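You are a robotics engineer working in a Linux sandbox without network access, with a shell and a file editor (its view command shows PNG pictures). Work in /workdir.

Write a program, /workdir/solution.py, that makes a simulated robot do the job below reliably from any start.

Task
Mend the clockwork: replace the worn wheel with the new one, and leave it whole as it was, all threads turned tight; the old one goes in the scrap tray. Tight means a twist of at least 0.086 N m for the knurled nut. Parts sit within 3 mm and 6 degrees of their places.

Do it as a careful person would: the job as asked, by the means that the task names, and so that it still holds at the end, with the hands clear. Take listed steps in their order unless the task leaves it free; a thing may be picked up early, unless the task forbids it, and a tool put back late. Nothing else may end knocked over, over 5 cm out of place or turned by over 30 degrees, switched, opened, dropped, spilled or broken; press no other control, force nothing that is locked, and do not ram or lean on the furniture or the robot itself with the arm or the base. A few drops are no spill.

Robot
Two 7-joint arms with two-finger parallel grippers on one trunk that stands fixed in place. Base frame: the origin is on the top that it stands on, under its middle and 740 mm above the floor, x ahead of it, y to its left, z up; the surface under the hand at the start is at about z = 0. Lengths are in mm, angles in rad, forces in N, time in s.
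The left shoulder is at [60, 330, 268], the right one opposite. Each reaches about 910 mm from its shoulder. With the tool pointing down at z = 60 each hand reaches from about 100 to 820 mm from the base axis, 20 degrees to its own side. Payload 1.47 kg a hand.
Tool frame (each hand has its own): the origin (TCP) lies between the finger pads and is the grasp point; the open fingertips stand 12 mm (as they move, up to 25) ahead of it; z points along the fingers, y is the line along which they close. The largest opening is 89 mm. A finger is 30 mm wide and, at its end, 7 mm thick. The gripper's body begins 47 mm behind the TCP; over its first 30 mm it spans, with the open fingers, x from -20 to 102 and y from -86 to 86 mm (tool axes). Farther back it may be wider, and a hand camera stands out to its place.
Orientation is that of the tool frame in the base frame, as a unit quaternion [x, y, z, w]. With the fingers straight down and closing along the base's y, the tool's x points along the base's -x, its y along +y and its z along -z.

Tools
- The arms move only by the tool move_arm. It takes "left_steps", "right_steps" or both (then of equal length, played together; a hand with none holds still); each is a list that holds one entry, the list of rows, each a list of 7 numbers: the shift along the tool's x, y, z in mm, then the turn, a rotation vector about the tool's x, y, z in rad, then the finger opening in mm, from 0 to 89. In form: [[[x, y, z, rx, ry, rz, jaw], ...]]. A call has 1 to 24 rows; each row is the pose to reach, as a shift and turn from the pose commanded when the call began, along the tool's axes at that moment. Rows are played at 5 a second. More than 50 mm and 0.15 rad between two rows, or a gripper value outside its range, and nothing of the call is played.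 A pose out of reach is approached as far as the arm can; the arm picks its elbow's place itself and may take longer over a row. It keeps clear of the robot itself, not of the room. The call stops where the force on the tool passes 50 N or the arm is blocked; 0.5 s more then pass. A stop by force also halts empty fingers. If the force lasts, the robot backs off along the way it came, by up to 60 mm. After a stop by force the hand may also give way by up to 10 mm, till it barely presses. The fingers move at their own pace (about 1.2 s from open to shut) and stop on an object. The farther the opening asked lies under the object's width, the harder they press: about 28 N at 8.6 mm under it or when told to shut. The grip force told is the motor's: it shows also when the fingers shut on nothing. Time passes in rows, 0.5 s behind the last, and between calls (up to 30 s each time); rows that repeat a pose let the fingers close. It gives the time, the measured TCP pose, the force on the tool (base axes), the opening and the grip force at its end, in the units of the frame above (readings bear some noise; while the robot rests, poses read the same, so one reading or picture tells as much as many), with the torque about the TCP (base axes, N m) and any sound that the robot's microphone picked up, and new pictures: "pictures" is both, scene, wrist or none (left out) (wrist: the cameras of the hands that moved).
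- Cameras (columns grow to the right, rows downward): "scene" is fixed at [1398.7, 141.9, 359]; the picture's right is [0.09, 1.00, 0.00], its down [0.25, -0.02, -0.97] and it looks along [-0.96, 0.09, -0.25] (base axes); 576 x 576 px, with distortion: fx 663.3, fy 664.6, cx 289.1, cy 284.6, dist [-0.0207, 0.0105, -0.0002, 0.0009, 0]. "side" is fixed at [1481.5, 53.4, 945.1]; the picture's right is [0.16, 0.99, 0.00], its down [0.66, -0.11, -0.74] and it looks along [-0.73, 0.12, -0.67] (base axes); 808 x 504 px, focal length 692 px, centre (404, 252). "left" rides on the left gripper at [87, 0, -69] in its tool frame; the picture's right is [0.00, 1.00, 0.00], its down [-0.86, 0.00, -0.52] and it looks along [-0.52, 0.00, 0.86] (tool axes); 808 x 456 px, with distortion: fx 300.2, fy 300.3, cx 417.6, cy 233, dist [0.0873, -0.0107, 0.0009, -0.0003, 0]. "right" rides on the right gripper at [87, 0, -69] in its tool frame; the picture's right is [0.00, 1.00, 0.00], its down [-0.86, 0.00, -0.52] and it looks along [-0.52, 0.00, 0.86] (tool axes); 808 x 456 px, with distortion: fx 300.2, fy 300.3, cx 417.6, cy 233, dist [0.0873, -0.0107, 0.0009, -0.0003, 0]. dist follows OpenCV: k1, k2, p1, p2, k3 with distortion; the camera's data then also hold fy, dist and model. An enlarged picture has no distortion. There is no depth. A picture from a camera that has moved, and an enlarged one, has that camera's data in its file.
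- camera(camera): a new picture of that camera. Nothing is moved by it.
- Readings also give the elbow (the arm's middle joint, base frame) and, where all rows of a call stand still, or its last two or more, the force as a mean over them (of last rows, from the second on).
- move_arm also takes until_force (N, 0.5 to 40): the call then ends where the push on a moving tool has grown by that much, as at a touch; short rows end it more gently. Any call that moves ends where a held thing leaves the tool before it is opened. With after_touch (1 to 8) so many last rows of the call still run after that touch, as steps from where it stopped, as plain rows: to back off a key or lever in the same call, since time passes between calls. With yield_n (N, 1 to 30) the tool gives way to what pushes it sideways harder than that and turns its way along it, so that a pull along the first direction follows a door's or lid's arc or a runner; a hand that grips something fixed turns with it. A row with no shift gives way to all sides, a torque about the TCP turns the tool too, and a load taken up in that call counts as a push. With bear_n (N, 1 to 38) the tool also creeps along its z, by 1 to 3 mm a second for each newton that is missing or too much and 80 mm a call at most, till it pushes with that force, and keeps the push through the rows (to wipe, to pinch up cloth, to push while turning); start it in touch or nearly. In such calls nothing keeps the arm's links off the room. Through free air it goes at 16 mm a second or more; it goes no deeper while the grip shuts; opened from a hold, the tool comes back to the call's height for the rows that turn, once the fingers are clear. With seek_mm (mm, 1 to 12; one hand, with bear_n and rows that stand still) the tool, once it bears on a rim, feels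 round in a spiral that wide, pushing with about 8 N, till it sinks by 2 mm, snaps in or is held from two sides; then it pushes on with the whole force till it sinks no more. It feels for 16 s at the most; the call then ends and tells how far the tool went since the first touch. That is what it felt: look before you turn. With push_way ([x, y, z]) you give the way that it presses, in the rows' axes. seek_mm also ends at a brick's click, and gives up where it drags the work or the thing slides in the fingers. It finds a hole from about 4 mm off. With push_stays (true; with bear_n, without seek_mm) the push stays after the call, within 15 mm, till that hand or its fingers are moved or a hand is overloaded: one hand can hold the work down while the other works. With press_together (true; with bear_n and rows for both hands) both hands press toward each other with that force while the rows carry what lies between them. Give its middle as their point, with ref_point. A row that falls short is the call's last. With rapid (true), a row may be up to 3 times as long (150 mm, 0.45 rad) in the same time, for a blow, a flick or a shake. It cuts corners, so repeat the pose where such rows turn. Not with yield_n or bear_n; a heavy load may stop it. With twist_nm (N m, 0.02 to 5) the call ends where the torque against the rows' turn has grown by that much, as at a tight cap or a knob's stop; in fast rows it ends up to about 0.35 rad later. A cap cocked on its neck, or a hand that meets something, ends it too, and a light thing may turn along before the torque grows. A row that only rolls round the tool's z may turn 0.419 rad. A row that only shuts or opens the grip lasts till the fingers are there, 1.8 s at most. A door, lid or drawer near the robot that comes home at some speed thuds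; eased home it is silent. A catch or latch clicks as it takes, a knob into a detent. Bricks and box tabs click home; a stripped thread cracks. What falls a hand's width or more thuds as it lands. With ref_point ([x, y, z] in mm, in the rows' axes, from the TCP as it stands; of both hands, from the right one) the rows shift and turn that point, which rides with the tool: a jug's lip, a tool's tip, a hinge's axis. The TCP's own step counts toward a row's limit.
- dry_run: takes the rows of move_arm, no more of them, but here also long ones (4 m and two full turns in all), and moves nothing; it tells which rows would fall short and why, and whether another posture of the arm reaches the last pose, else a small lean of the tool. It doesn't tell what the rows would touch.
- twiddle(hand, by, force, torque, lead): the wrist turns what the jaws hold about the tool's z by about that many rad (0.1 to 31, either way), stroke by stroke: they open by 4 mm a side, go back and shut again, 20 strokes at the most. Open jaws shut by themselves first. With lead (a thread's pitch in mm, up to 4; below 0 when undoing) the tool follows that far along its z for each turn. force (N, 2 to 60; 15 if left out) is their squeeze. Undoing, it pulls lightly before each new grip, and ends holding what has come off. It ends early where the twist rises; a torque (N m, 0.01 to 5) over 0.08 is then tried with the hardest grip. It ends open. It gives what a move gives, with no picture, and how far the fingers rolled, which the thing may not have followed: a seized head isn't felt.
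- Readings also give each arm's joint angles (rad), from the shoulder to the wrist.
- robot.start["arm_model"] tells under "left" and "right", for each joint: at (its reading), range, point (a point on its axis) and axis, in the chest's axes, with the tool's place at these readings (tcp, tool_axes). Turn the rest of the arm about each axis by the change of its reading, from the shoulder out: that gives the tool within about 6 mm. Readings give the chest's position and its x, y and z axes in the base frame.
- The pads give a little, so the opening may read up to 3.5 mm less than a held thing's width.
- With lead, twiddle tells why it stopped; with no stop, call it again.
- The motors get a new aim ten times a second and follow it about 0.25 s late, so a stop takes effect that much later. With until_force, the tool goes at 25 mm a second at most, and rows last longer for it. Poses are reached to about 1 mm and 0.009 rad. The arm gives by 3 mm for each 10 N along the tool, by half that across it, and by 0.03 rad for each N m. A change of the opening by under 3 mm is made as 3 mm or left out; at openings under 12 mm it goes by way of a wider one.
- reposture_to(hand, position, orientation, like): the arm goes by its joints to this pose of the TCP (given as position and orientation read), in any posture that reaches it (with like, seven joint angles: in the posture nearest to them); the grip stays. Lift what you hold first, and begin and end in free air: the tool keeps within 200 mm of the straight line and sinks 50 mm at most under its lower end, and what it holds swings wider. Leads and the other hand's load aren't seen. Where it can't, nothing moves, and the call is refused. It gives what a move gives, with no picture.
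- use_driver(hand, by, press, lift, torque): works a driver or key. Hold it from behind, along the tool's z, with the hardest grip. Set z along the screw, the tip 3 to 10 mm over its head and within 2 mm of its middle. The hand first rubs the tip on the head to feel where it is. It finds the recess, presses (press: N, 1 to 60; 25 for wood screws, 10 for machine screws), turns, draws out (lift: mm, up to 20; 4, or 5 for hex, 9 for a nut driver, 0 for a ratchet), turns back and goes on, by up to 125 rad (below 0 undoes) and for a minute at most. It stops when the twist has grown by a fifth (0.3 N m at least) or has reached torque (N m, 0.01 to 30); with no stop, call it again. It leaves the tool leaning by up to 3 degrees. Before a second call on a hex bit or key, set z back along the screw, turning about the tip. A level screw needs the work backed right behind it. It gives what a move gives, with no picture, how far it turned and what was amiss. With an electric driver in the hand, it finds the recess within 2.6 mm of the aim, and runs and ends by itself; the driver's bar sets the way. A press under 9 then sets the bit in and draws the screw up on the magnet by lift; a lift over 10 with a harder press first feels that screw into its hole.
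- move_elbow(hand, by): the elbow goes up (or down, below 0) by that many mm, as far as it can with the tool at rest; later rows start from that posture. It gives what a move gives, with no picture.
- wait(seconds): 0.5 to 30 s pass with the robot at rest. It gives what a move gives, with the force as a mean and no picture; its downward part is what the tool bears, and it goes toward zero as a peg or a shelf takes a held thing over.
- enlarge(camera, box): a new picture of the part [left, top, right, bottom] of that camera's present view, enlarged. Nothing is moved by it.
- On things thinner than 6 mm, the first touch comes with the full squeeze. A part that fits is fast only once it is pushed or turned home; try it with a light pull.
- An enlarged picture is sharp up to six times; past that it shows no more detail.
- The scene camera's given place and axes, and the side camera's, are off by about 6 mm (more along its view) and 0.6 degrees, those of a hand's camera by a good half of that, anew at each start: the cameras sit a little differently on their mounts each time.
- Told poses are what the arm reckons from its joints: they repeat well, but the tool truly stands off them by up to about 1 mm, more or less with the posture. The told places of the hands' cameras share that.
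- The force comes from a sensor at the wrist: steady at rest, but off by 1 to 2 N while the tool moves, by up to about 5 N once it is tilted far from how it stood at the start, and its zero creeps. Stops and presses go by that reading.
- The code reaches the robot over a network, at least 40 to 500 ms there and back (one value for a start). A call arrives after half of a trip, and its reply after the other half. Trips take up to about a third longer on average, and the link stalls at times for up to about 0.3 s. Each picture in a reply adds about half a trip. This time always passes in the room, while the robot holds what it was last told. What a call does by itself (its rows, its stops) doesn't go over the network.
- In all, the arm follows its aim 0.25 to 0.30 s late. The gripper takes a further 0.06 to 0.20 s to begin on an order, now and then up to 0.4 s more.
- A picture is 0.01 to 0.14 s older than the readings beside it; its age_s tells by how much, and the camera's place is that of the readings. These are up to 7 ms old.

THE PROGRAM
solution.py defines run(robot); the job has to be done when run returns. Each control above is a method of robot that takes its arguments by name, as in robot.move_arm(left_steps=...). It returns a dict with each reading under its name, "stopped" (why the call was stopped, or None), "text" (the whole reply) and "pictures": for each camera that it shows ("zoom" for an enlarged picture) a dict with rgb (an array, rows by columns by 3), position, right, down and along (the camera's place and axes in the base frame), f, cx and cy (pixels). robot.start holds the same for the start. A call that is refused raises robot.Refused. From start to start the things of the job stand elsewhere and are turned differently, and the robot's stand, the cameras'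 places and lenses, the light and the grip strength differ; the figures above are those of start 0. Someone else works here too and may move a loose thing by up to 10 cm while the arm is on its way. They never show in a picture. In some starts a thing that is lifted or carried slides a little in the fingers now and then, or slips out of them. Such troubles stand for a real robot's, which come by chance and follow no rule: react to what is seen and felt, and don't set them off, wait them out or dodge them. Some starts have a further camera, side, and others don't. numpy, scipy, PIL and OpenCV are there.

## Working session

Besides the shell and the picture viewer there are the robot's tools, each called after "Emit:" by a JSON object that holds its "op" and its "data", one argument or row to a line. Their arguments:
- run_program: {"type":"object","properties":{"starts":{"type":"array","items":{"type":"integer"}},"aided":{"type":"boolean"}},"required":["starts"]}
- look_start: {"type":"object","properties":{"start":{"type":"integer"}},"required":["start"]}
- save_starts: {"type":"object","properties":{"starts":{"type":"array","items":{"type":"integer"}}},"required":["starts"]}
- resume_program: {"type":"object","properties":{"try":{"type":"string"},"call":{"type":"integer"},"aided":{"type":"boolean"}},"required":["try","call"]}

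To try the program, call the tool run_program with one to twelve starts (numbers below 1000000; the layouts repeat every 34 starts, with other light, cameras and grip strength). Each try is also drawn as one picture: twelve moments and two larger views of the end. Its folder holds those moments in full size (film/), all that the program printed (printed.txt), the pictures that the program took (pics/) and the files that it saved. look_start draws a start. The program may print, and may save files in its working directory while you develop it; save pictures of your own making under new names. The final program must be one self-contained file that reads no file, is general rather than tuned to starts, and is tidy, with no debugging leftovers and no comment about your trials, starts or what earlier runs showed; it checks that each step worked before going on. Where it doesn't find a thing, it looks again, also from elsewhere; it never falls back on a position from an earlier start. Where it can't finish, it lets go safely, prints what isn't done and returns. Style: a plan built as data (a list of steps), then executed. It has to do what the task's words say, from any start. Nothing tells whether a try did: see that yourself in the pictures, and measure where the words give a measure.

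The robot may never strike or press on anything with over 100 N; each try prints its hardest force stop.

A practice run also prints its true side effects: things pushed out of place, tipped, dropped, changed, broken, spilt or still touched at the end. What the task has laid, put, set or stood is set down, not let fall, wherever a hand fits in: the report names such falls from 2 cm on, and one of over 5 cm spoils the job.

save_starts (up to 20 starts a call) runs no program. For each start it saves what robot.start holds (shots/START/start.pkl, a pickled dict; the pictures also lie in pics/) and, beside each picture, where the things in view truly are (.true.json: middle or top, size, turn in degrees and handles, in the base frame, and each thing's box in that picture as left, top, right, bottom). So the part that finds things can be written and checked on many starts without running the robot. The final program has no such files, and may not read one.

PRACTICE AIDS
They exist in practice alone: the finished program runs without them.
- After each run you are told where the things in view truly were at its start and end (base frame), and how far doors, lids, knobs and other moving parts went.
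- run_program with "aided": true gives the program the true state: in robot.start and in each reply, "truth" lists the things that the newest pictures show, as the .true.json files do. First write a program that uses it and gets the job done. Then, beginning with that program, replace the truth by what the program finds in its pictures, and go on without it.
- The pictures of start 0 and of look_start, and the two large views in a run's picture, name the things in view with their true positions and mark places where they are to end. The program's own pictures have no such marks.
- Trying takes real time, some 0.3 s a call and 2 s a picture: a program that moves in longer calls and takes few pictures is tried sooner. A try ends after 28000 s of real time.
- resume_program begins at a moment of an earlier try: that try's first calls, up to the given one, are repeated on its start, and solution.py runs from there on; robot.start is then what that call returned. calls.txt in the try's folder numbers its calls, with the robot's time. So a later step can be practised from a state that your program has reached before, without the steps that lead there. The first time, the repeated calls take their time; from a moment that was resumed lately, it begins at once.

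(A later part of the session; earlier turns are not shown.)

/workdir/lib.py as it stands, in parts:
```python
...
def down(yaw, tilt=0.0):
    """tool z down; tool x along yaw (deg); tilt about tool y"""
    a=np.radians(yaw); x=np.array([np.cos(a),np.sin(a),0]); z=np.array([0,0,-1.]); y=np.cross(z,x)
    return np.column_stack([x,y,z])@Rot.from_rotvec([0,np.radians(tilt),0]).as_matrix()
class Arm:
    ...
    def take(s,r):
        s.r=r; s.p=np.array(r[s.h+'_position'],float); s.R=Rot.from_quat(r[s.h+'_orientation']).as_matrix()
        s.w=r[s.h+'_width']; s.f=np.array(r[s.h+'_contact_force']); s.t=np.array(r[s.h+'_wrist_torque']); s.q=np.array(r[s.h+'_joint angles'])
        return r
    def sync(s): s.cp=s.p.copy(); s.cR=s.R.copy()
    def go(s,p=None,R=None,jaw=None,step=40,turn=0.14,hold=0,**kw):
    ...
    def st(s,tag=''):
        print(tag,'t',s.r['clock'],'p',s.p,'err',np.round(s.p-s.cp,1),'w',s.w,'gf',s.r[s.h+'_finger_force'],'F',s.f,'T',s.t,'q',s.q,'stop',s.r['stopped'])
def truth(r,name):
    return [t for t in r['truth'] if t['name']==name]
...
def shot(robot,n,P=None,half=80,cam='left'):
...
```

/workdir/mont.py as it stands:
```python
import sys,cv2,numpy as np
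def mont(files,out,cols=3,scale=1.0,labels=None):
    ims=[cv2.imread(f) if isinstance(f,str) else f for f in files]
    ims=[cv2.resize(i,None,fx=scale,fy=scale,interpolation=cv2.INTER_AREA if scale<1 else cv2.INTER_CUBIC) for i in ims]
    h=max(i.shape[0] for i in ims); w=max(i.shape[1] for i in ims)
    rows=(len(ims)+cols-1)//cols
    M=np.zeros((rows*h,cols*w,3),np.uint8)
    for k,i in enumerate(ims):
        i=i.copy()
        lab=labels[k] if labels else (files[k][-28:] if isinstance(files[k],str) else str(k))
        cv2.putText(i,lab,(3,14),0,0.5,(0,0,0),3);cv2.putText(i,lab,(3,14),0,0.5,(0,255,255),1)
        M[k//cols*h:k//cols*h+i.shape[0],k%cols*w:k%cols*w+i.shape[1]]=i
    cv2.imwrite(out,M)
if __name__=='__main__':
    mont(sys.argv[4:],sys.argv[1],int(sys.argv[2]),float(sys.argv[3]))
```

View /workdir/v/a.png

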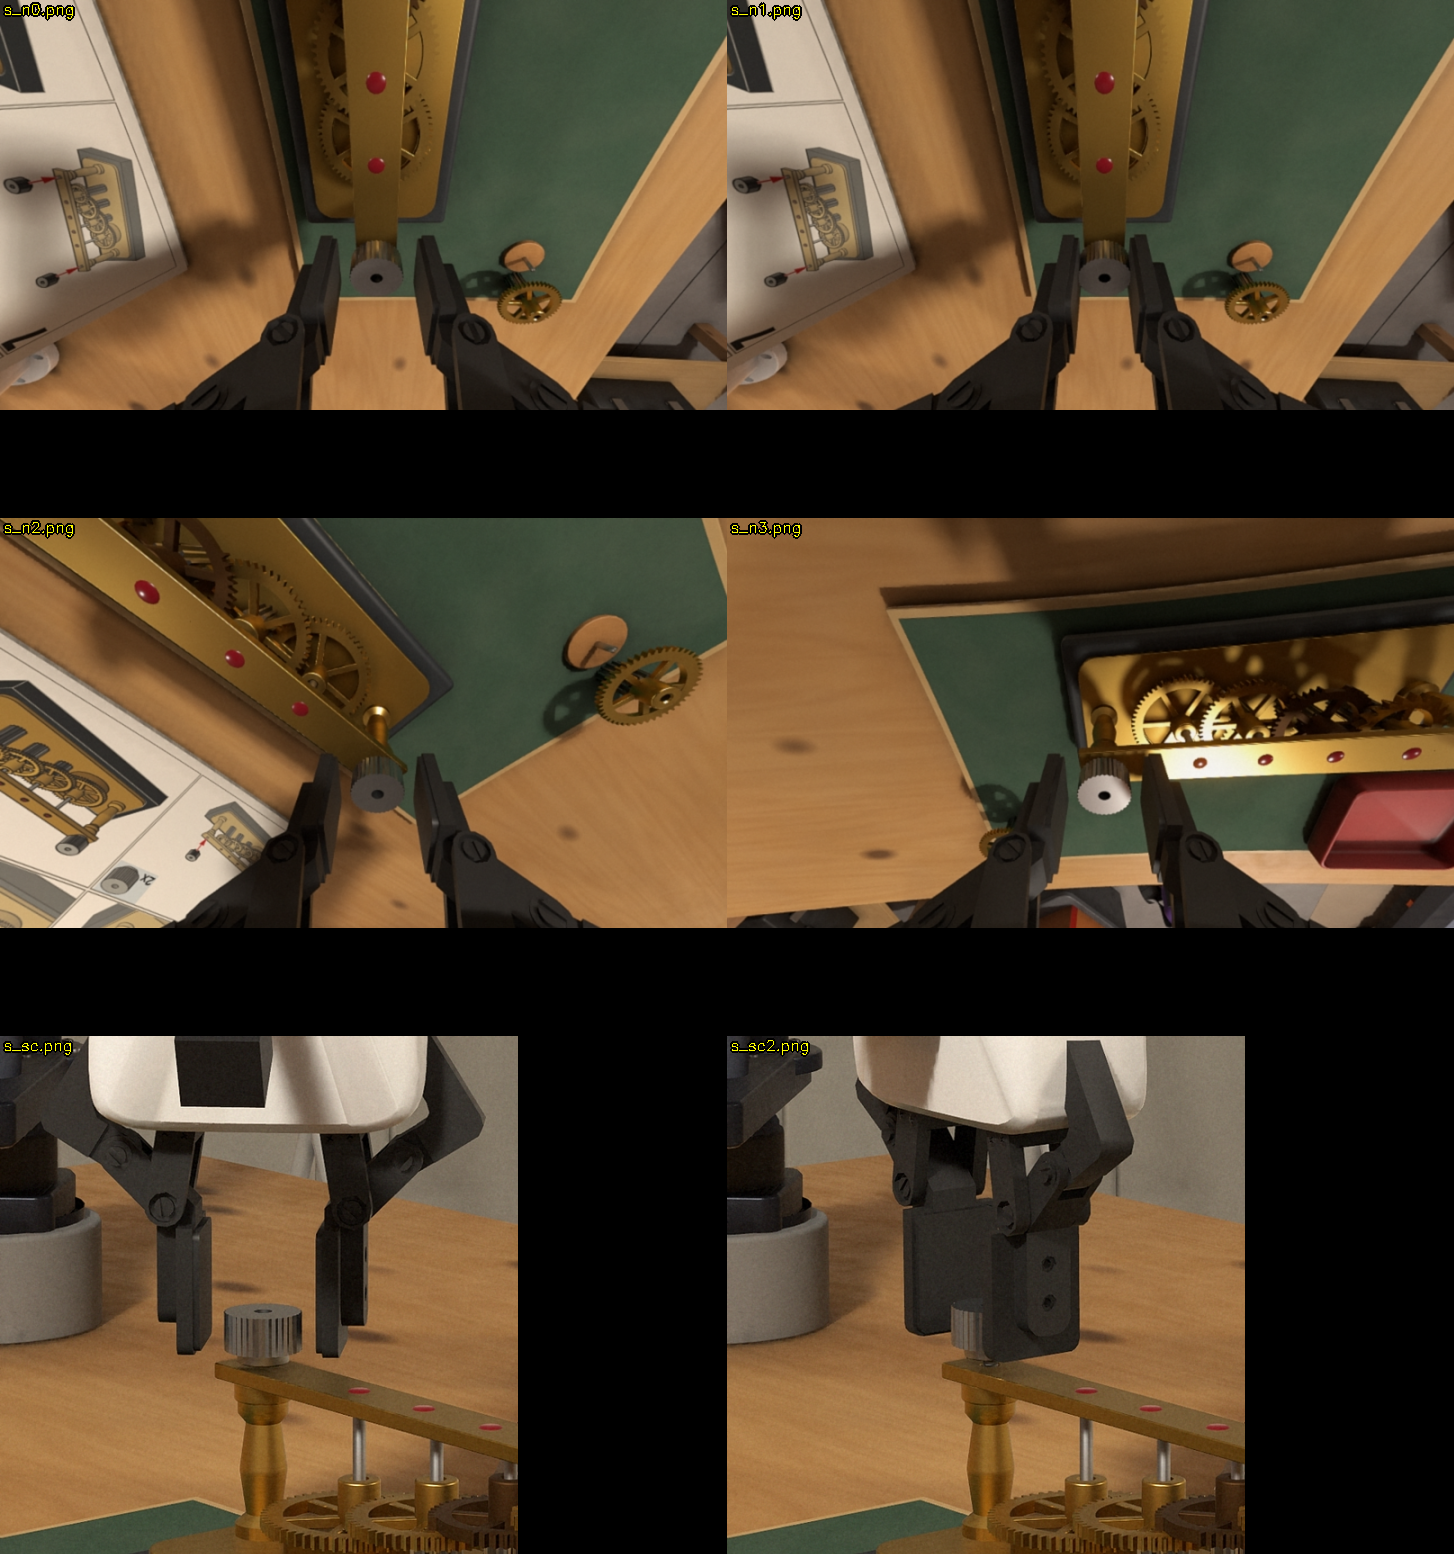

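```bash
cd /workdir; cat >> lib.py <<'E'
def quat(R): return [float(x) for x in Rot.from_matrix(R).as_quat()]
def play(A,poses,**kw):
    rows=[[*map(float,A.cR.T@(a-A.cp)),*map(float,Rot.from_matrix(A.cR.T@b).as_rotvec()),float(j)] for a,b,j in poses]
    r=A.take(A.robot.move_arm(**{A.h+'_steps':[rows]},**kw))
    A.cp,A.cR,A.jaw=poses[-1][0].copy(),poses[-1][1].copy(),poses[-1][2]
    if r['stopped']: A.sync()
    return r
def yaw_of(R): return np.degrees(np.arctan2(R[1,0],R[0,0]))
def rerr(A,R): return np.degrees(Rot.from_matrix(A.R@R.T).as_rotvec())
E
cat > ex1.py <<'E'
def run(robot):
    np.set_printoptions(precision=2,suppress=True,linewidth=200)
    A=Arm(robot)
    c=np.array([534,244,0.]); u=np.array([.7071,.7071,0]); v=np.array([-.7071,.7071,0])
    n=c-92*u
    A.go(n+[0,0,150],down(45),jaw=36,turn=.14); A.st()
    # settle test
    for tgt in (n+[0,0,140],n+[5,0,140],n+[5,5,135],n+[0,0,135]):
        A.go(tgt); print('first',A.p-tgt,rerr(A,down(45)))
        A.take(robot.wait(seconds=0.5)); print('  wait',A.p-tgt,rerr(A,down(45)))
        for k in range(4):
            e=A.p-tgt
            A.go(A.cp-e,A.cR@(A.R.T@down(45))); print('  corr',A.p-tgt,rerr(A,down(45)),A.cp-tgt)
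        A.cp=A.cp
    A.go(n+[0,0,121.5],down(45),hold=1); A.st()
    z=121.5
    for s in range(12):
        Y=np.linspace(-125,45,9)
        play(A,[(n+[0,0,z],down(y),33) for y in Y[::-1][1:]]); 
        play(A,[(n+[0,0,z],down(Y[0]),20)]); A.st('grip')
        play(A,[(n+[0,0,z+0.45*k/8],down(y),20) for k,y in enumerate(Y)][1:]); z+=0.45; A.st('turned')
        play(A,[(n+[0,0,z+2],down(45),20)]*2); A.st('pull')
        r=robot.camera(camera='scene'); print(truth(r,'knurled nut')[0])
        if A.f[2]>-1.5: break
        play(A,[(n+[0,0,z],down(45),20),(n+[0,0,z],down(45),33)])
    A.go(A.cp+[0,0,12],step=4); A.st()
    shot(robot,'n3',A.p+[0,0,-15],70); shot(robot,'sc2',n+[0,0,100],48,'scene'); print(truth(robot.camera(camera='scene'),'knurled nut'))
E
cat lib.py ex1.py > solution.py
```

```text
(no output)
```

Emit:
{"op": "resume_program", "data": {
  "try": "006_start4",
  "call": 33,
  "aided": true
}}

```text
start 4: the program ran to its end; ended at 223 s after 67 calls; force stops 0; side effects: clock nut is still touched; picture: runs/007_start4/film.png
truly, at the start (base frame, mm): barrel wheel middle [502.0, 212.0, 50.0], turned 45.0 degrees; six spoke wheel middle [527.0, 238.0, 53.0], turned 45.0 degrees; escape wheel middle [572.0, 282.0, 60.0], turned 45.0 degrees; new wheel middle [489.0, 24.0, 33.0], turned -156.0 degrees; movement bridge middle [534.0, 244.0, 85.0], turned 45.0 degrees; knurled nut middle [469.0, 179.0, 98.0], turned 45.0 degrees; knurled nut middle [599.0, 309.0, 98.0], turned 45.0 degrees; worn wheel middle [551.0, 261.0, 57.0], turned 45.0 degrees; scrap tray top [732.0, 258.0, 16.0], turned 45.0 degrees; clock leaflet middle [393.0, 441.0, 133.0], turned 38.0 degrees; clockwork middle [534.0, 244.0, 55.0], turned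 45.0 degrees; green project board middle [576.0, 202.0, 16.0], turned 45.0 degrees
truly, at the end (base frame, mm): barrel wheel middle [502.0, 212.0, 50.0], turned 45.0 degrees; six spoke wheel middle [528.0, 238.0, 53.0], turned 45.0 degrees; escape wheel middle [572.0, 282.0, 60.0], turned 45.0 degrees; new wheel middle [490.0, 24.0, 33.0], turned -156.0 degrees; movement bridge middle [534.0, 244.0, 85.0], turned 45.0 degrees; knurled nut middle [470.0, 180.0, 118.0], turned 113.0 degrees; knurled nut middle [599.0, 309.0, 98.0], turned 45.0 degrees; worn wheel middle [551.0, 261.0, 57.0], turned 45.0 degrees; scrap tray top [732.0, 258.0, 16.0], turned 45.0 degrees; clockwork middle [534.0, 244.0, 55.0], turned 45.0 degrees; green project board middle [577.0, 202.0, 16.0], turned 45.0 degrees; clock leaflet middle [393.0, 441.0, 133.0], turned 38.0 degrees; scrap tray middle [732.0, 258.0, 23.0], turned 45.0 degrees; small globe bulb middle [457.0, 158.0, -286.0], turned 45.0 degrees; amber lamp shade middle [371.0, 248.0, -279.0], turned 45.0 degrees
{'name': 'knurled nut', 'centre': [469.0, 179.0, 102.0], 'size': [24.0, 24.0, 16.0], 'yaw': -35.0, 'tilt': 0, 'foot_top_z': [94.0, 110.0]}
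grip t 197.9 p [468.5 179.  122.9] err [-0.4  0.1  0. ] w 23.5 gf 17.6 F [-0.1  0.2  0.1] T [-0.01  0.02  0.  ] q [ 0.15  0.04  0.2   2.32 -0.01  0.78 -1.82] stop None
turned t 200.2 p [468.1 178.3 123.4] err [-0.8 -0.6  0.1] w 23.5 gf 17.7 F [-3.  -0.1  0.9] T [-0.07  0.03 -0.01] q [ 0.21  0.04  0.14  2.32 -0.01  0.79  1.15] stop None
pull t 201.3 p [468.1 178.3 123.5] err [-0.8 -0.6 -1.8] w 23.5 gf 17.1 F [-2.4 -1.1 -4.2] T [-0.03  0.03  0.01] q [ 0.21  0.04  0.14  2.32 -0.01  0.79  1.15] stop None
{'name': 'knurled nut', 'centre': [469.0, 179.0, 102.0], 'size': [24.0, 24.0, 16.0], 'yaw': 134.0, 'tilt': 0, 'foot_top_z': [94.0, 110.0]}
grip t 207.2 p [468.6 179.2 123.4] err [-0.3  0.3  0.1] w 23.5 gf 16.0 F [0.  0.  0.3] T [0.   0.01 0.  ] q [ 0.15  0.04  0.21  2.32 -0.01  0.78 -1.82] stop None
turned t 209.5 p [468.1 178.5 123.7] err [-0.8 -0.4 -0.1] w 23.5 gf 15.9 F [-3.  -0.6  1.4] T [-0.02  0.06 -0.02] q [ 0.21  0.04  0.14  2.32 -0.01  0.79  1.15] stop None
pull t 210.6 p [468.1 178.6 123.7] err [-0.8 -0.3 -2.1] w 23.5 gf 16.0 F [-2.1 -1.3 -4. ] T [-0.02  0.06  0.01] q [ 0.21  0.04  0.14  2.32 -0.01  0.79  1.15] stop None
{'name': 'knurled nut', 'centre': [469.0, 179.0, 103.0], 'size': [24.0, 24.0, 16.0], 'yaw': -56.0, 'tilt': 0, 'foot_top_z': [95.0, 111.0]}
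grip t 216.4 p [468.9 179.3 123.8] err [-0.   0.4  0. ] w 23.1 gf 17.2 F [-0.8  2.2  0.8] T [ 0.05  0.   -0.01] q [ 0.15  0.04  0.2   2.32 -0.01  0.78 -1.82] stop None
turned t 218.7 p [468.5 178.2 124. ] err [-0.4 -0.7 -0.2] w 23.1 gf 17.5 F [-3.2 -0.6  0.1] T [0.02 0.04 0.  ] q [ 0.21  0.04  0.14  2.32 -0.01  0.79  1.15] stop None
pull t 219.8 p [468.7 178.1 125.8] err [-0.2 -0.8 -0.4] w 23.1 gf 17.0 F [-2.5 -0.7 -0.8] T [0.  0.1 0. ] q [ 0.21  0.04  0.14  2.31 -0.01  0.8   1.15] stop None
{'name': 'knurled nut', 'centre': [470.0, 179.0, 105.0], 'size': [24.0, 24.0, 16.0], 'yaw': 114.0, 'tilt': 0, 'foot_top_z': [97.0, 113.0]}
 t 221.4 p [469.5 179.2 139.2] err [0.6 0.3 1. ] w 23.1 gf 17.5 F [ 0.1 -0.2 -0.4] T [ 0.03  0.02 -0.01] q [ 0.21  0.01  0.14  2.3  -0.    0.83  1.14] stop None
[{'name': 'knurled nut', 'centre': [470.0, 180.0, 118.0], 'size': [24.0, 24.0, 16.0], 'yaw': 113.0, 'tilt': 0, 'foot_top_z': [110.0, 126.0]}, {'name': 'knurled nut', 'centre': [599.0, 309.0, 98.0], 'size': [24.0, 24.0, 16.0], 'yaw': 45.0, 'tilt': 0, 'foot_top_z': [90.0, 106.0]}]
```

```bash
cd /workdir/runs/007_start4; head -34 printed.txt | cut -c1-230; python3 ../../mont.py ../../v/a.png 2 0.9 s_n3.png s_sc2.png
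```

```text
 t 142.2 p [469.  178.9 150.4] err [ 0.1 -0.   0.4] w 35.6 gf 0.0 F [-0.1  0.2 -0.1] T [-0.01 -0.02 -0.01] q [ 0.23 -0.01  0.12  2.29  0.    0.86  1.14] stop None
first [-0.15 -0.25  0.7 ] [0.   0.   0.03]
  wait [-0.25 -0.15  0.8 ] [0.   0.   0.03]
  corr [-0.45 -0.35 -0.3 ] [0.   0.   0.03] [ 0.25  0.15 -0.8 ]
  corr [ 0.95  0.75 -0.4 ] [0.   0.   0.03] [ 0.69  0.49 -0.5 ]
  corr [-0.05 -0.35 -0.7 ] [0.   0.   0.03] [-0.26 -0.26 -0.1 ]
  corr [-0.05 -0.15  0.7 ] [0.   0.   0.03] [-0.21  0.09  0.6 ]
first [-0.25  0.25  0.7 ] [-0.04  0.11  0.03]
  wait [-0.25  0.05  0.7 ] [0.   0.   0.03]
  corr [ 0.35  0.15 -0.6 ] [0.   0.   0.03] [ 0.25 -0.05 -0.7 ]
  corr [-0.55 -0.25  0.8 ] [0.   0.   0.03] [-0.11 -0.21 -0.1 ]
  corr [ 0.65 -0.15 -0.7 ] [-0.04  0.11  0.03] [ 0.44  0.04 -0.9 ]
  corr [-0.25 -0.05 -0.5 ] [0.   0.   0.03] [-0.21  0.19 -0.2 ]
first [0.35 0.15 0.2 ] [0.   0.   0.03]
  wait [ 0.15 -0.05  0.3 ] [0.   0.   0.03]
  corr [ 0.15 -0.05  0.3 ] [0.   0.   0.03] [-0.15  0.05 -0.3 ]
  corr [-0.75 -0.05 -1.  ] [ 0.    0.   -0.44] [-0.31  0.09 -0.6 ]
  corr [0.65 0.05 0.5 ] [0.   0.   0.03] [0.44 0.14 0.4 ]
  corr [-0.55 -0.25  0.6 ] [-0.11 -0.04  0.03] [-0.21  0.09 -0.1 ]
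first [ 0.65 -0.05  0.3 ] [-0.11 -0.04  0.03]
  wait [-0.45 -0.35  0.5 ] [0.   0.   0.03]
  corr [ 0.65 -0.05 -0.8 ] [0.   0.   0.03] [ 0.45  0.35 -0.5 ]
  corr [0.45 0.15 0.7 ] [-0.11 -0.04  0.03] [-0.21  0.39  0.3 ]
  corr [-0.65 -0.25  0.7 ] [0.   0.   0.03] [-0.66  0.24 -0.4 ]
  corr [ 0.35  0.25 -0.6 ] [0.   0.   0.03] [-0.01  0.49 -1.1 ]
 t 166.2 p [468.9 178.7 122. ] err [-0.  -0.2  0.5] w 35.6 gf 0.1 F [0.  0.1 0.2] T [-0.01  0.    0.  ] q [ 0.23  0.04  0.12  2.32 -0.01  0.78  1.15] stop None
grip t 170.6 p [468.2 178.8 121.6] err [-0.7 -0.1  0.1] w 23.5 gf 15.9 F [-2.7  0.2  1.1] T [0.02 0.07 0.  ] q [ 0.16  0.04  0.19  2.32 -0.01  0.78 -1.81] stop None
turned t 172.9 p [468.  178.6 121.9] err [-0.9 -0.3 -0. ] w 23.5 gf 16.5 F [-3.4  0.4  1.3] T [ 0.    0.08 -0.02] q [ 0.23  0.04  0.13  2.33 -0.01  0.78  1.15] stop None
pull t 174.0 p [468.1 178.6 121.9] err [-0.8 -0.3 -2. ] w 23.5 gf 15.9 F [-2.3 -0.8 -4.4] T [0.01 0.09 0.01] q [ 0.23  0.04  0.13  2.33 -0.01  0.78  1.15] stop None
{'name': 'knurled nut', 'centre': [469.0, 179.0, 101.0], 'size': [24.0, 24.0, 16.0], 'yaw': -15.0, 'tilt': 0, 'foot_top_z': [93.0, 109.0]}
grip t 180.2 p [468.6 179.3 122.3] err [-0.3  0.4  0.3] w 23.5 gf 15.8 F [-1.2  2.5  0.5] T [-0.01  0.   -0.01] q [ 0.15  0.04  0.2   2.32 -0.01  0.78 -1.82] stop None
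turned t 182.5 p [468.  178.1 122.6] err [-0.9 -0.8  0.2] w 23.5 gf 15.8 F [-2.5  0.5  0.9] T [ 0.05  0.08 -0.01] q [ 0.22  0.04  0.13  2.32 -0.01  0.78  1.15] stop None
pull t 183.6 p [468.  178.1 122.7] err [-0.9 -0.8 -1.7] w 23.5 gf 15.7 F [-1.9 -0.7 -4.4] T [ 0.02  0.11 -0.02] q [ 0.22  0.04  0.13  2.32 -0.01  0.78  1.15] stop None
{'name': 'knurled nut', 'centre': [469.0, 179.0, 101.0], 'size': [24.0, 24.0, 16.0], 'yaw': 155.0, 'tilt': 0, 'foot_top_z': [93.0, 109.0]}
```

View /workdir/v/a.png

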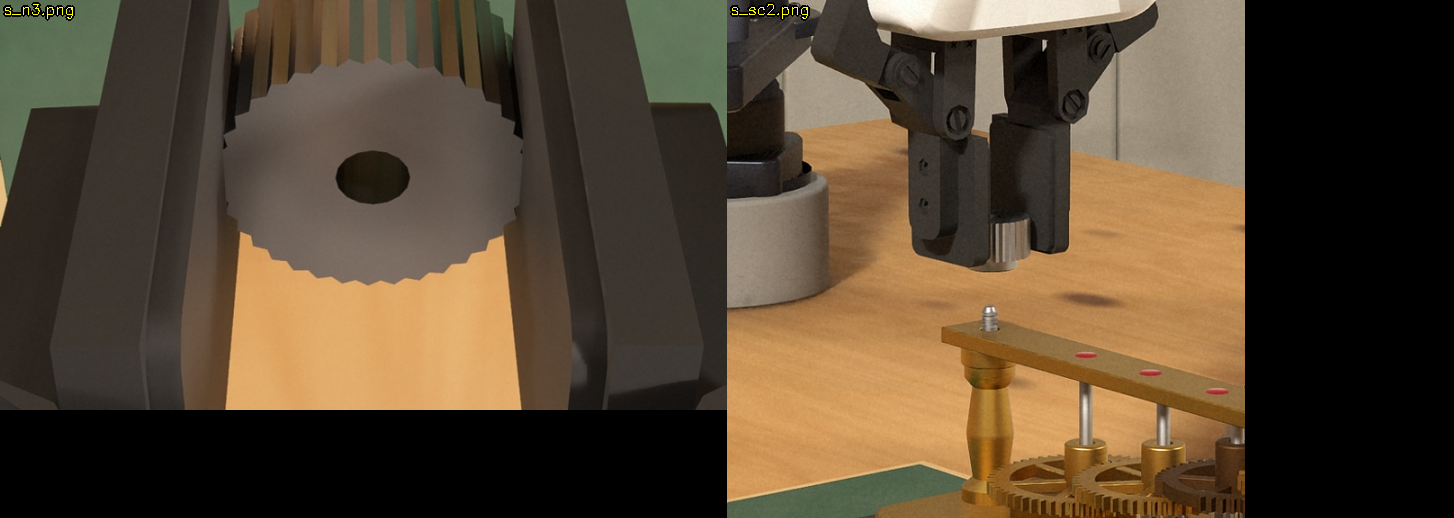

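```bash
cd /workdir; cat > ex1.py <<'E'
c=np.array([534.3,244.3,0.]); u=np.array([.7071,.7071,0]); v=np.array([-.7071,.7071,0]); Z=np.array([0,0,1.])
def W(a,b,z): return c+a*u+b*v+z*Z
def show(robot,*names):
    r=robot.camera(camera='side')
    for n in names: print('   ',[(t['name'],t.get('centre'),t['yaw'],t.get('tilt')) for t in truth(r,n)])
def setdown(A,a,b,zt,open_w,safe=165):
    A.go([*A.cp[:2],safe]); A.go(W(a,b,safe)); A.go(W(a,b,zt+4)); A.go(W(a,b,zt-4),step=1,until_force=2); A.st('set')
    A.go(jaw=open_w); A.go(W(a,b,safe))
def unscrew(A,n):
    z=119; Y=np.linspace(-125,45,9)
    A.go(n+160*Z,down(45),jaw=33); A.go(n+z*Z,hold=1)
    for s in range(20):
        P=[(n+z*Z,down(45),20)]*(s>0)+[(n+z*Z,down(45),33)]+[(n+z*Z,down(y),33) for y in Y[::-1][1:]]+[(n+z*Z,down(Y[0]),20)]
        P+=[(n+(z+0.378*k/8)*Z,down(y),20) for k,y in enumerate(Y)][1:]; z+=0.378
        P+=[(n+(z+2)*Z,down(45),20)]*2
        play(A,P); A.st('pull')
        if A.f[2]>-1.5: break
def run(robot):
    np.set_printoptions(precision=2,suppress=True,linewidth=200)
    A=Arm(robot); A.jaw=20
    A.go(R=down(45))
    setdown(A,-70,-90,39,36); show(robot,'knurled nut')
    unscrew(A,W(92,0,0))
    setdown(A,-70,-150,39,36); show(robot,'knurled nut')
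    # bridge
    A.go(W(0,0,160),jaw=34); A.go(W(0,0,108),hold=1); A.go(jaw=15); A.st('bridge grip'); shot(robot,'b0')
    A.go(W(0,0,135),step=3); A.st('bridge up'); shot(robot,'b1',W(0,0,90),60,'scene')
    setdown(A,-320,-80,29,36,160); show(robot,'movement bridge')
    A.go(W(0,0,160),down(-45),jaw=60); shot(robot,'top'); shot(robot,'top1',W(20,0,80),120);  shot(robot,'top2',W(92,0,90),68)
    # escape
    A.go(W(54,0,160),down(45),jaw=24); A.go(W(54,0,98.5),hold=1); shot(robot,'e0',W(54,0,80),80); A.go(jaw=7); A.st('esc grip');  shot(robot,'e1',W(54,0,80),80)
    for k in range(5):
        A.go(A.cp+11*Z,step=3); A.st('up')
    shot(robot,'e2',A.p-18*Z,80); show(robot,'escape wheel','worn wheel')
    setdown(A,0,-110,74.5,24); show(robot,'escape wheel')
    A.go(W(24,0,160),down(45),jaw=24); A.go(W(24,0,91.5),hold=1); A.go(jaw=7); A.st('worn grip');  shot(robot,'w1',W(24,0,75),80)
    for k in range(5):
        A.go(A.cp+11*Z,step=3); A.st('up')
    shot(robot,'w2',A.p-18*Z,80); show(robot,'six spoke wheel','worn wheel')
    setdown(A,130,-120,71.5,24); show(robot,'worn wheel','scrap tray')
    A.go(W(0,0,160),down(-45),jaw=60); shot(robot,'top3',W(20,0,80),120)
    A.go([489.5,24,160],down(45),jaw=24); A.go([489.5,24,67.5],hold=1); A.go(jaw=7); A.st('new grip');  shot(robot,'n1',A.p-18*Z,80)
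    A.go(A.cp*[1,1,0]+160*Z); shot(robot,'n2',A.p-18*Z,80); A.go(W(24,0,160)); A.go(W(24,0,145)); shot(robot,'n3');  shot(robot,'n4',W(24,0,90),48,'scene')
E
cat lib.py ex1.py > solution.py
```

```text
(no output)
```

Emit:
{"op": "resume_program", "data": {
  "try": "007_start4",
  "call": 67,
  "aided": true
}}

```text
start 4: the program ran to its end; ended at 312 s after 98 calls; force stops 1, the hardest at 50 N; side effects: clock train is still touched; picture: runs/008_start4/film.png
truly, at the start (base frame, mm): barrel wheel middle [502.0, 212.0, 50.0], turned 45.0 degrees; six spoke wheel middle [527.0, 238.0, 53.0], turned 45.0 degrees; escape wheel middle [572.0, 282.0, 60.0], turned 45.0 degrees; new wheel middle [489.0, 24.0, 33.0], turned -156.0 degrees; movement bridge middle [534.0, 244.0, 85.0], turned 45.0 degrees; knurled nut middle [469.0, 179.0, 98.0], turned 45.0 degrees; knurled nut middle [599.0, 309.0, 98.0], turned 45.0 degrees; worn wheel middle [551.0, 261.0, 57.0], turned 45.0 degrees; scrap tray top [732.0, 258.0, 16.0], turned 45.0 degrees; clock leaflet middle [393.0, 441.0, 133.0], turned 38.0 degrees; clockwork middle [534.0, 244.0, 55.0], turned 45.0 degrees; green project board middle [576.0, 202.0, 16.0], turned 45.0 degrees
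truly, at the end (base frame, mm): barrel wheel middle [499.0, 213.0, 50.0], turned 45.0 degrees; six spoke wheel middle [524.0, 238.0, 53.0], turned 45.0 degrees; escape wheel middle [569.0, 282.0, 60.0], turned 45.0 degrees; new wheel middle [550.0, 261.0, 111.0], turned -156.0 degrees; movement bridge middle [532.0, 244.0, 85.0], turned 45.0 degrees; knurled nut middle [466.0, 179.0, 101.0], turned 157.0 degrees; knurled nut middle [596.0, 309.0, 99.0], turned -166.0 degrees; worn wheel middle [548.0, 261.0, 57.0], turned 45.0 degrees; scrap tray top [732.0, 258.0, 16.0], turned 45.0 degrees; clockwork middle [531.0, 244.0, 55.0], turned 45.0 degrees; green project board middle [577.0, 202.0, 16.0], turned 45.0 degrees; scrap tray middle [732.0, 258.0, 23.0], turned 45.0 degrees; clock leaflet middle [393.0, 441.0, 133.0], turned 38.0 degrees; small globe bulb middle [457.0, 158.0, -286.0], turned 45.0 degrees
5  0.3 -0.4] w 6.4 gf 0.2 F [-0.2 -0.4 -0.2] T [ 0.06 -0.04  0.  ] q [ 0.18  0.26 -0.1   1.99  0.03  0.9   0.85] stop None
up t 259.8 p [575.1 285.1 146.9] err [ 0.2  0.4 -0.6] w 6.4 gf 0.1 F [-0.2 -0.5 -0.4] T [ 0.07 -0.02 -0.01] q [ 0.19  0.25 -0.1   1.98  0.03  0.92  0.85] stop None
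up t 261.3 p [575.1 285.  157.9] err [ 0.2  0.3 -0.6] w 6.4 gf 0.0 F [-0.3 -0.2 -0.3] T [ 0.03 -0.05  0.  ] q [ 0.19  0.23 -0.1   1.96  0.03  0.95  0.86] stop None
up t 262.8 p [574.9 285.1 169.3] err [ 0.   0.4 -0.2] w 6.4 gf 0.0 F [-0.2 -0.3 -0.3] T [ 0.04 -0.03  0.  ] q [ 0.19  0.22 -0.11  1.95  0.03  0.98  0.86] stop None
    [('escape wheel', [569.0, 282.0, 60.0], 45.0, 0)]
    [('worn wheel', [548.0, 261.0, 57.0], 45.0, 0)]
set t 269.6 p [612.8 166.4  69.7] err [ 0.7 -0.1 -0.8] w 6.4 gf 0.1 F [-0.3 -0.2  0. ] T [ 0.04 -0.04  0.  ] q [ 0.32  0.55 -0.03  1.77  0.02  0.83  1.06] stop None
    [('escape wheel', [569.0, 282.0, 60.0], 45.0, 0)]
worn grip t 276.3 p [551.6 261.9 114.9] err [0.4 0.3 1.4] w 6.8 gf 0.0 F [-0.1  0.3  2.7] T [ 0.    0.02 -0.01] q [ 0.22  0.23 -0.09  2.1   0.02  0.81  0.91] stop None
up t 278.3 p [550.8 261.6 125.2] err [-0.4  0.   0.7] w 7.3 gf 0.0 F [-0.2 -0.1 -0.2] T [ 0.03 -0.03 -0.01] q [ 0.22  0.21 -0.09  2.09  0.02  0.84  0.91] stop None
up t 279.8 p [551.  261.9 135.9] err [-0.2  0.3  0.4] w 7.3 gf 0.1 F [-0.3  0.  -0.4] T [ 0.01 -0.04 -0.01] q [ 0.22  0.2  -0.09  2.08  0.02  0.87  0.92] stop None
up t 281.3 p [551.7 261.8 146.8] err [0.5 0.2 0.3] w 7.3 gf 0.0 F [-0.4 -0.1 -0.4] T [ 0.02 -0.06  0.  ] q [ 0.22  0.18 -0.09  2.06  0.02  0.9   0.92] stop None
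up t 282.8 p [551.5 261.7 157.6] err [0.3 0.1 0.1] w 7.3 gf 0.0 F [ 0.   0.  -0.2] T [ 0.01 -0.01 -0.01] q [ 0.22  0.17 -0.09  2.05  0.01  0.93  0.92] stop None
up t 284.3 p [551.  261.6 168.6] err [-0.2  0.   0.1] w 7.3 gf 0.1 F [-0.1 -0.1 -0.3] T [ 0.01 -0.01 -0.01] q [ 0.22  0.15 -0.09  2.04  0.01  0.96  0.92] stop None
    [('six spoke wheel', [524.0, 238.0, 53.0], 45.0, 0)]
    [('worn wheel', [548.0, 261.0, 57.0], 45.0, 0)]
set t 291.2 p [711.4 251.4  67.9] err [0.3 0.  0.4] w 7.3 gf 0.0 F [-0.1 -0.3 -0.2] T [ 0.04 -0.02  0.  ] q [ 0.17  0.81 -0.08  1.32  0.06  1.01  0.88] stop None
    [('worn wheel', [548.0, 261.0, 57.0], 45.0, 0)]
    [('scrap tray', None, 45.0, None), ('scrap tray', [732.0, 258.0, 23.0], 45.0, 0)]
new grip t 305.9 p [489.5  24.6  67.7] err [0.  0.6 0.2] w 12.8 gf 16.3 F [-0.3 -0.2  0.1] T [ 0.03 -0.04  0.  ] q [ 0.45  0.41  0.18  2.   -0.11  0.74  1.48] stop None
```

```bash
cd /workdir/runs/008_start4; head -24 printed.txt | cut -c1-330; cat calls.txt | tr '\n' ';'; tail -3 ../007_start4/calls.txt
```

```text
set t 191.5 p [548.7 131.5  37.3] err [0. 0. 0.] w 19.6 gf 0.1 F [-0.2  0.   0.6] T [ 0.01 -0.01  0.  ] q [ 0.27  0.47  0.12  2.02 -0.09  0.66  1.24] stop stopped in row 8 (left hand): the force on the tool changed by as much as was asked; the commanded pose now lies on the row's line, as far along as the tool got
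    [('knurled nut', [468.0, 180.0, 101.0], 157.0, 0), ('knurled nut', [599.0, 309.0, 98.0], 45.0, 0)]
pull t 203.3 p [597.7 308.  119.2] err [-1.7 -1.4 -2.2] w 23.5 gf 16.4 F [-1.  -2.4 -3. ] T [ 0.    0.08 -0.01] q [ 0.06  0.35 -0.02  1.92  0.01  0.87  0.82] stop None
pull t 209.4 p [598.  308.1 119.5] err [-1.4 -1.3 -2.3] w 23.1 gf 16.0 F [-1.2 -1.9 -5.6] T [-0.03  0.02  0.01] q [0.04 0.35 0.   1.91 0.   0.88 0.82] stop None
pull t 215.1 p [597.7 307.5 120.5] err [-1.7 -1.9 -1.6] w 23.5 gf 17.8 F [-3.3 -1.  -1.1] T [-0.02  0.06 -0.01] q [ 0.06  0.35 -0.02  1.91  0.01  0.89  0.81] stop None
set t 222.1 p [590.6  88.6  37. ] err [0. 0. 0.] w 20.0 gf 0.0 F [ 0.4 -0.1  0.4] T [0.01 0.08 0.  ] q [ 0.36  0.62  0.07  1.75 -0.06  0.77  1.25] stop stopped in row 8 (left hand): the force on the tool changed by as much as was asked; the commanded pose now lies on the row's line, as far along as the tool got
    [('knurled nut', [468.0, 180.0, 101.0], 158.0, 0), ('knurled nut', [598.0, 310.0, 99.0], -167.0, 0)]
bridge grip t 230.4 p [533.8 244.8 107.6] err [-0.5  0.5 -0.4] w 20.0 gf 16.4 F [-0.4  2.2  0. ] T [0.06 0.1  0.05] q [ 0.18  0.2  -0.01  2.17 -0.    0.77  0.96] stop None
bridge up t 232.9 p [536.1 243.7 132.3] err [0. 0. 0.] w 13.6 gf 0.2 F [-0.1 -0.1 -0.1] T [ 0.02 -0.01 -0.01] q [ 0.18  0.16 -0.01  2.14  0.01  0.84  0.95] stop stopped in row 8 (left hand): the held thing left the tool; the commanded pose is now the measured one
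set t 240.6 p [365.1 -38.9  25.4] err [ 0.5 -0.4  0.4] w 13.6 gf 0.1 F [-0.1  0.   0. ] T [ 0.   -0.02 -0.01] q [ 0.6   0.39  0.27  2.21 -0.19  0.56  1.8 ] stop None
    [('movement bridge', [530.0, 244.0, 85.0], 45.0, 0)]
esc grip t 254.8 p [574.9 284.7 114.5] err [0. 0. 0.] w 2.4 gf 0.0 F [-1.9  0.3  3.3] T [ 0.06 -0.03  0.02] q [ 0.18  0.3  -0.1   2.    0.04  0.85  0.85] stop stopped in row 1 (left hand): the held thing left the tool; the commanded pose is now the measured one
up t 256.8 p [576.  284.9 125.3] err [ 1.1  0.2 -0.2] w 6.4 gf 0.0 F [-0.4 -0.3 -0.2] T [ 0.04 -0.05  0.  ] q [ 0.18  0.28 -0.1   2.    0.04  0.87  0.85] stop None
up t 258.3 p [575.4 285.  136.1] err [ 0.5  0.3 -0.4] w 6.4 gf 0.2 F [-0.2 -0.4 -0.2] T [ 0.06 -0.04  0.  ] q [ 0.18  0.26 -0.1   1.99  0.03  0.9   0.85] stop None
up t 259.8 p [575.1 285.1 146.9] err [ 0.2  0.4 -0.6] w 6.4 gf 0.1 F [-0.2 -0.5 -0.4] T [ 0.07 -0.02 -0.01] q [ 0.19  0.25 -0.1   1.98  0.03  0.92  0.85] stop None
up t 261.3 p [575.1 285.  157.9] err [ 0.2  0.3 -0.6] w 6.4 gf 0.0 F [-0.3 -0.2 -0.3] T [ 0.03 -0.05  0.  ] q [ 0.19  0.23 -0.1   1.96  0.03  0.95  0.86] stop None
up t 262.8 p [574.9 285.1 169.3] err [ 0.   0.4 -0.2] w 6.4 gf 0.0 F [-0.2 -0.3 -0.3] T [ 0.04 -0.03  0.  ] q [ 0.19  0.22 -0.11  1.95  0.03  0.98  0.86] stop None
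    [('escape wheel', [569.0, 282.0, 60.0], 45.0, 0)]
    [('worn wheel', [548.0, 261.0, 57.0], 45.0, 0)]
set t 269.6 p [612.8 166.4  69.7] err [ 0.7 -0.1 -0.8] w 6.4 gf 0.1 F [-0.3 -0.2  0. ] T [ 0.04 -0.04  0.  ] q [ 0.32  0.55 -0.03  1.77  0.02  0.83  1.06] stop None
    [('escape wheel', [569.0, 282.0, 60.0], 45.0, 0)]
worn grip t 276.3 p [551.6 261.9 114.9] err [0.4 0.3 1.4] w 6.8 gf 0.0 F [-0.1  0.3  2.7] T [ 0.    0.02 -0.01] q [ 0.22  0.23 -0.09  2.1   0.02  0.81  0.91] stop None
up t 278.3 p [550.8 261.6 125.2] err [-0.4  0.   0.7] w 7.3 gf 0.0 F [-0.2 -0.1 -0.2] T [ 0.03 -0.03 -0.01] q [ 0.22  0.21 -0.09  2.09  0.02  0.84  0.91] stop None
up t 279.8 p [551.  261.9 135.9] err [-0.2  0.3  0.4] w 7.3 gf 0.1 F [-0.3  0.  -0.4] T [ 0.01 -0.04 -0.01] q [ 0.22  0.2  -0.09  2.08  0.02  0.87  0.92] stop None
1 2.5 s move_arm;2 3.4 s move_arm;3 6.3 s reposture_to;4 9.2 s move_arm;5 10.8 s move_arm;6 11.7 s move_arm;7 13.2 s move_arm;8 14.8 s move_arm;9 15.7 s move_arm;10 17.2 s move_arm;11 19.0 s move_arm;12 19.9 s move_arm;13 21.4 s move_arm;14 23.9 s move_arm;15 24.9 s move_arm;16 26.1 s move_arm;17 28.4 s move_arm;18 29.9 s move_arm;19 30.1 s camera;20 33.1 s move_arm;21 33.2 s camera;22 35.2 s move_arm;23 36.5 s move_arm;24 72.1 s twiddle;25 72.3 s camera;26 72.5 s camera;27 72.8 s enlarge;28 73.0 s camera;29 138.3 s twiddle;30 138.4 s camera;31 138.7 s camera;32 138.9 s enlarge;33 139.2 s camera;34 142.2 s move_arm;35 143.1 s move_arm;36 144.2 s wait;37 145.1 s move_arm;38 146.0 s move_arm;39 146.9 s move_arm;40 147.8 s move_arm;41 148.7 s move_arm;42 149.9 s wait;43 150.8 s move_arm;44 151.7 s move_arm;45 152.6 s move_arm;46 153.4 s move_arm;47 154.6 s move_arm;48 155.7 s wait;49 156.6 s move_arm;50 157.6 s move_arm;51 158.5 s move_arm;52 159.4 s move_arm;53 160.3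 s move_arm;54 161.5 s wait;55 162.4 s move_arm;56 163.3 s move_arm;57 164.2 s move_arm;58 165.1 s move_arm;59 166.2 s move_arm;60 168.6 s move_arm;61 170.6 s move_arm;62 172.9 s move_arm;63 174.0 s move_arm;64 174.2 s camera;65 175.8 s move_arm;66 178.2 s move_arm;67 180.2 s move_arm;68 185.3 s move_arm;69 186.4 s move_arm;70 187.7 s move_arm;71 189.2 s move_arm;72 191.5 s move_arm;73 192.9 s move_arm;74 194.4 s move_arm;75 194.5 s camera;76 196.3 s move_arm;77 197.6 s move_arm;78 203.3 s move_arm;79 209.4 s move_arm;80 215.1 s move_arm;81 216.2 s move_arm;82 218.1 s move_arm;83 219.8 s move_arm;84 222.1 s move_arm;85 223.4 s move_arm;86 224.9 s move_arm;87 225.1 s camera;88 226.9 s move_arm;89 228.2 s move_arm;90 230.4 s move_arm;91 230.7 s camera;92 232.9 s move_arm;93 233.0 s camera;94 233.3 s enlarge;95 234.3 s move_arm;96 236.8 s move_arm;97 238.3 s move_arm;98 240.6 s move_arm;99 242.1 s move_arm;100 243.7 s move_arm;101 243.9 s camera;102 247.1 s move_arm;103 247.2 s camera;104 247.5 s camera;105 247.7 s enlarge;106 248.0 s camera;107 248.3 s enlarge;108 251.5 s move_arm;109 252.8 s move_arm;110 252.9 s camera;111 253.2 s enlarge;112 254.8 s move_arm;113 255.0 s camera;114 255.2 s enlarge;115 256.8 s move_arm;116 258.3 s move_arm;117 259.8 s move_arm;118 261.3 s move_arm;119 262.8 s move_arm;120 263.0 s camera;121 263.2 s enlarge;122 263.5 s camera;123 264.5 s move_arm;124 266.0 s move_arm;125 267.3 s move_arm;126 269.6 s move_arm;127 270.9 s move_arm;128 272.2 s move_arm;129 272.4 s camera;130 273.8 s move_arm;131 275.0 s move_arm;132 276.3 s move_arm;133 276.4 s camera;134 276.7 s enlarge;135 278.3 s move_arm;136 279.8 s move_arm;137 281.3 s move_arm;138 282.8 s move_arm;139 284.3 s move_arm;140 284.5 s camera;141 284.7 s enlarge;142 285.0 s camera;143 286.0 s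 move_arm;144 287.7 s move_arm;145 288.9 s move_arm;146 291.2 s move_arm;147 292.5 s move_arm;148 294.6 s move_arm;149 294.8 s camera;150 298.0 s move_arm;151 298.1 s camera;152 298.4 s enlarge;153 302.4 s move_arm;154 303.9 s move_arm;155 305.9 s move_arm;156 306.1 s camera;157 306.3 s enlarge;158 307.9 s move_arm;159 308.0 s camera;160 308.3 s enlarge;161 310.5 s move_arm;162 311.4 s move_arm;163 311.5 s camera;164 311.8 s camera;165 312.0 s enlarge;98 222.1 s camera
99 222.3 s enlarge
100 222.6 s camera
```

View /workdir/runs/008_start4/film.png

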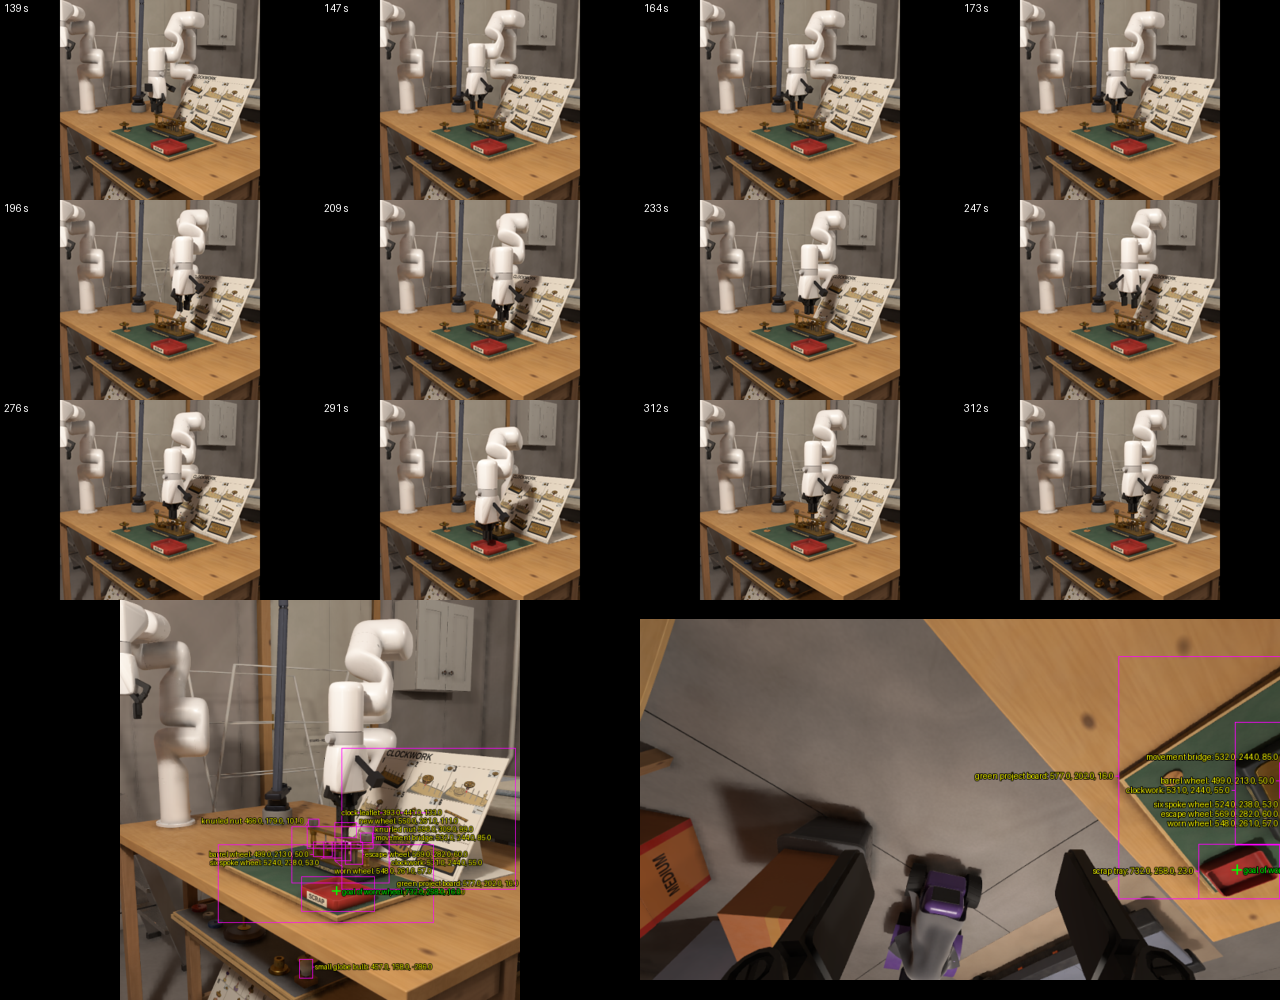

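```bash
cd /workdir; python3 - <<'E'
s=open('ex1.py').read()
a=s.index("        P+=[(n+(z+2)*Z"); b=s.index("def run")
s=s[:a]+'''        play(A,P); A.st('turned')
        if s>=9:
            r=A.go(n+(z+6)*Z,step=1,until_force=2); A.st('pull')
            if not r['stopped']: break
'''+s[b:]
s=s.replace("A.go(W(0,0,135),step=3); A.st('bridge up')","r=A.go(W(0,0,135),step=3,until_force=6); A.st('bridge up')\n    if r['stopped']: return\n    pass")
open('ex1.py','w').write(s)
E
cat lib.py ex1.py > solution.py
```

```text
(no output)
```

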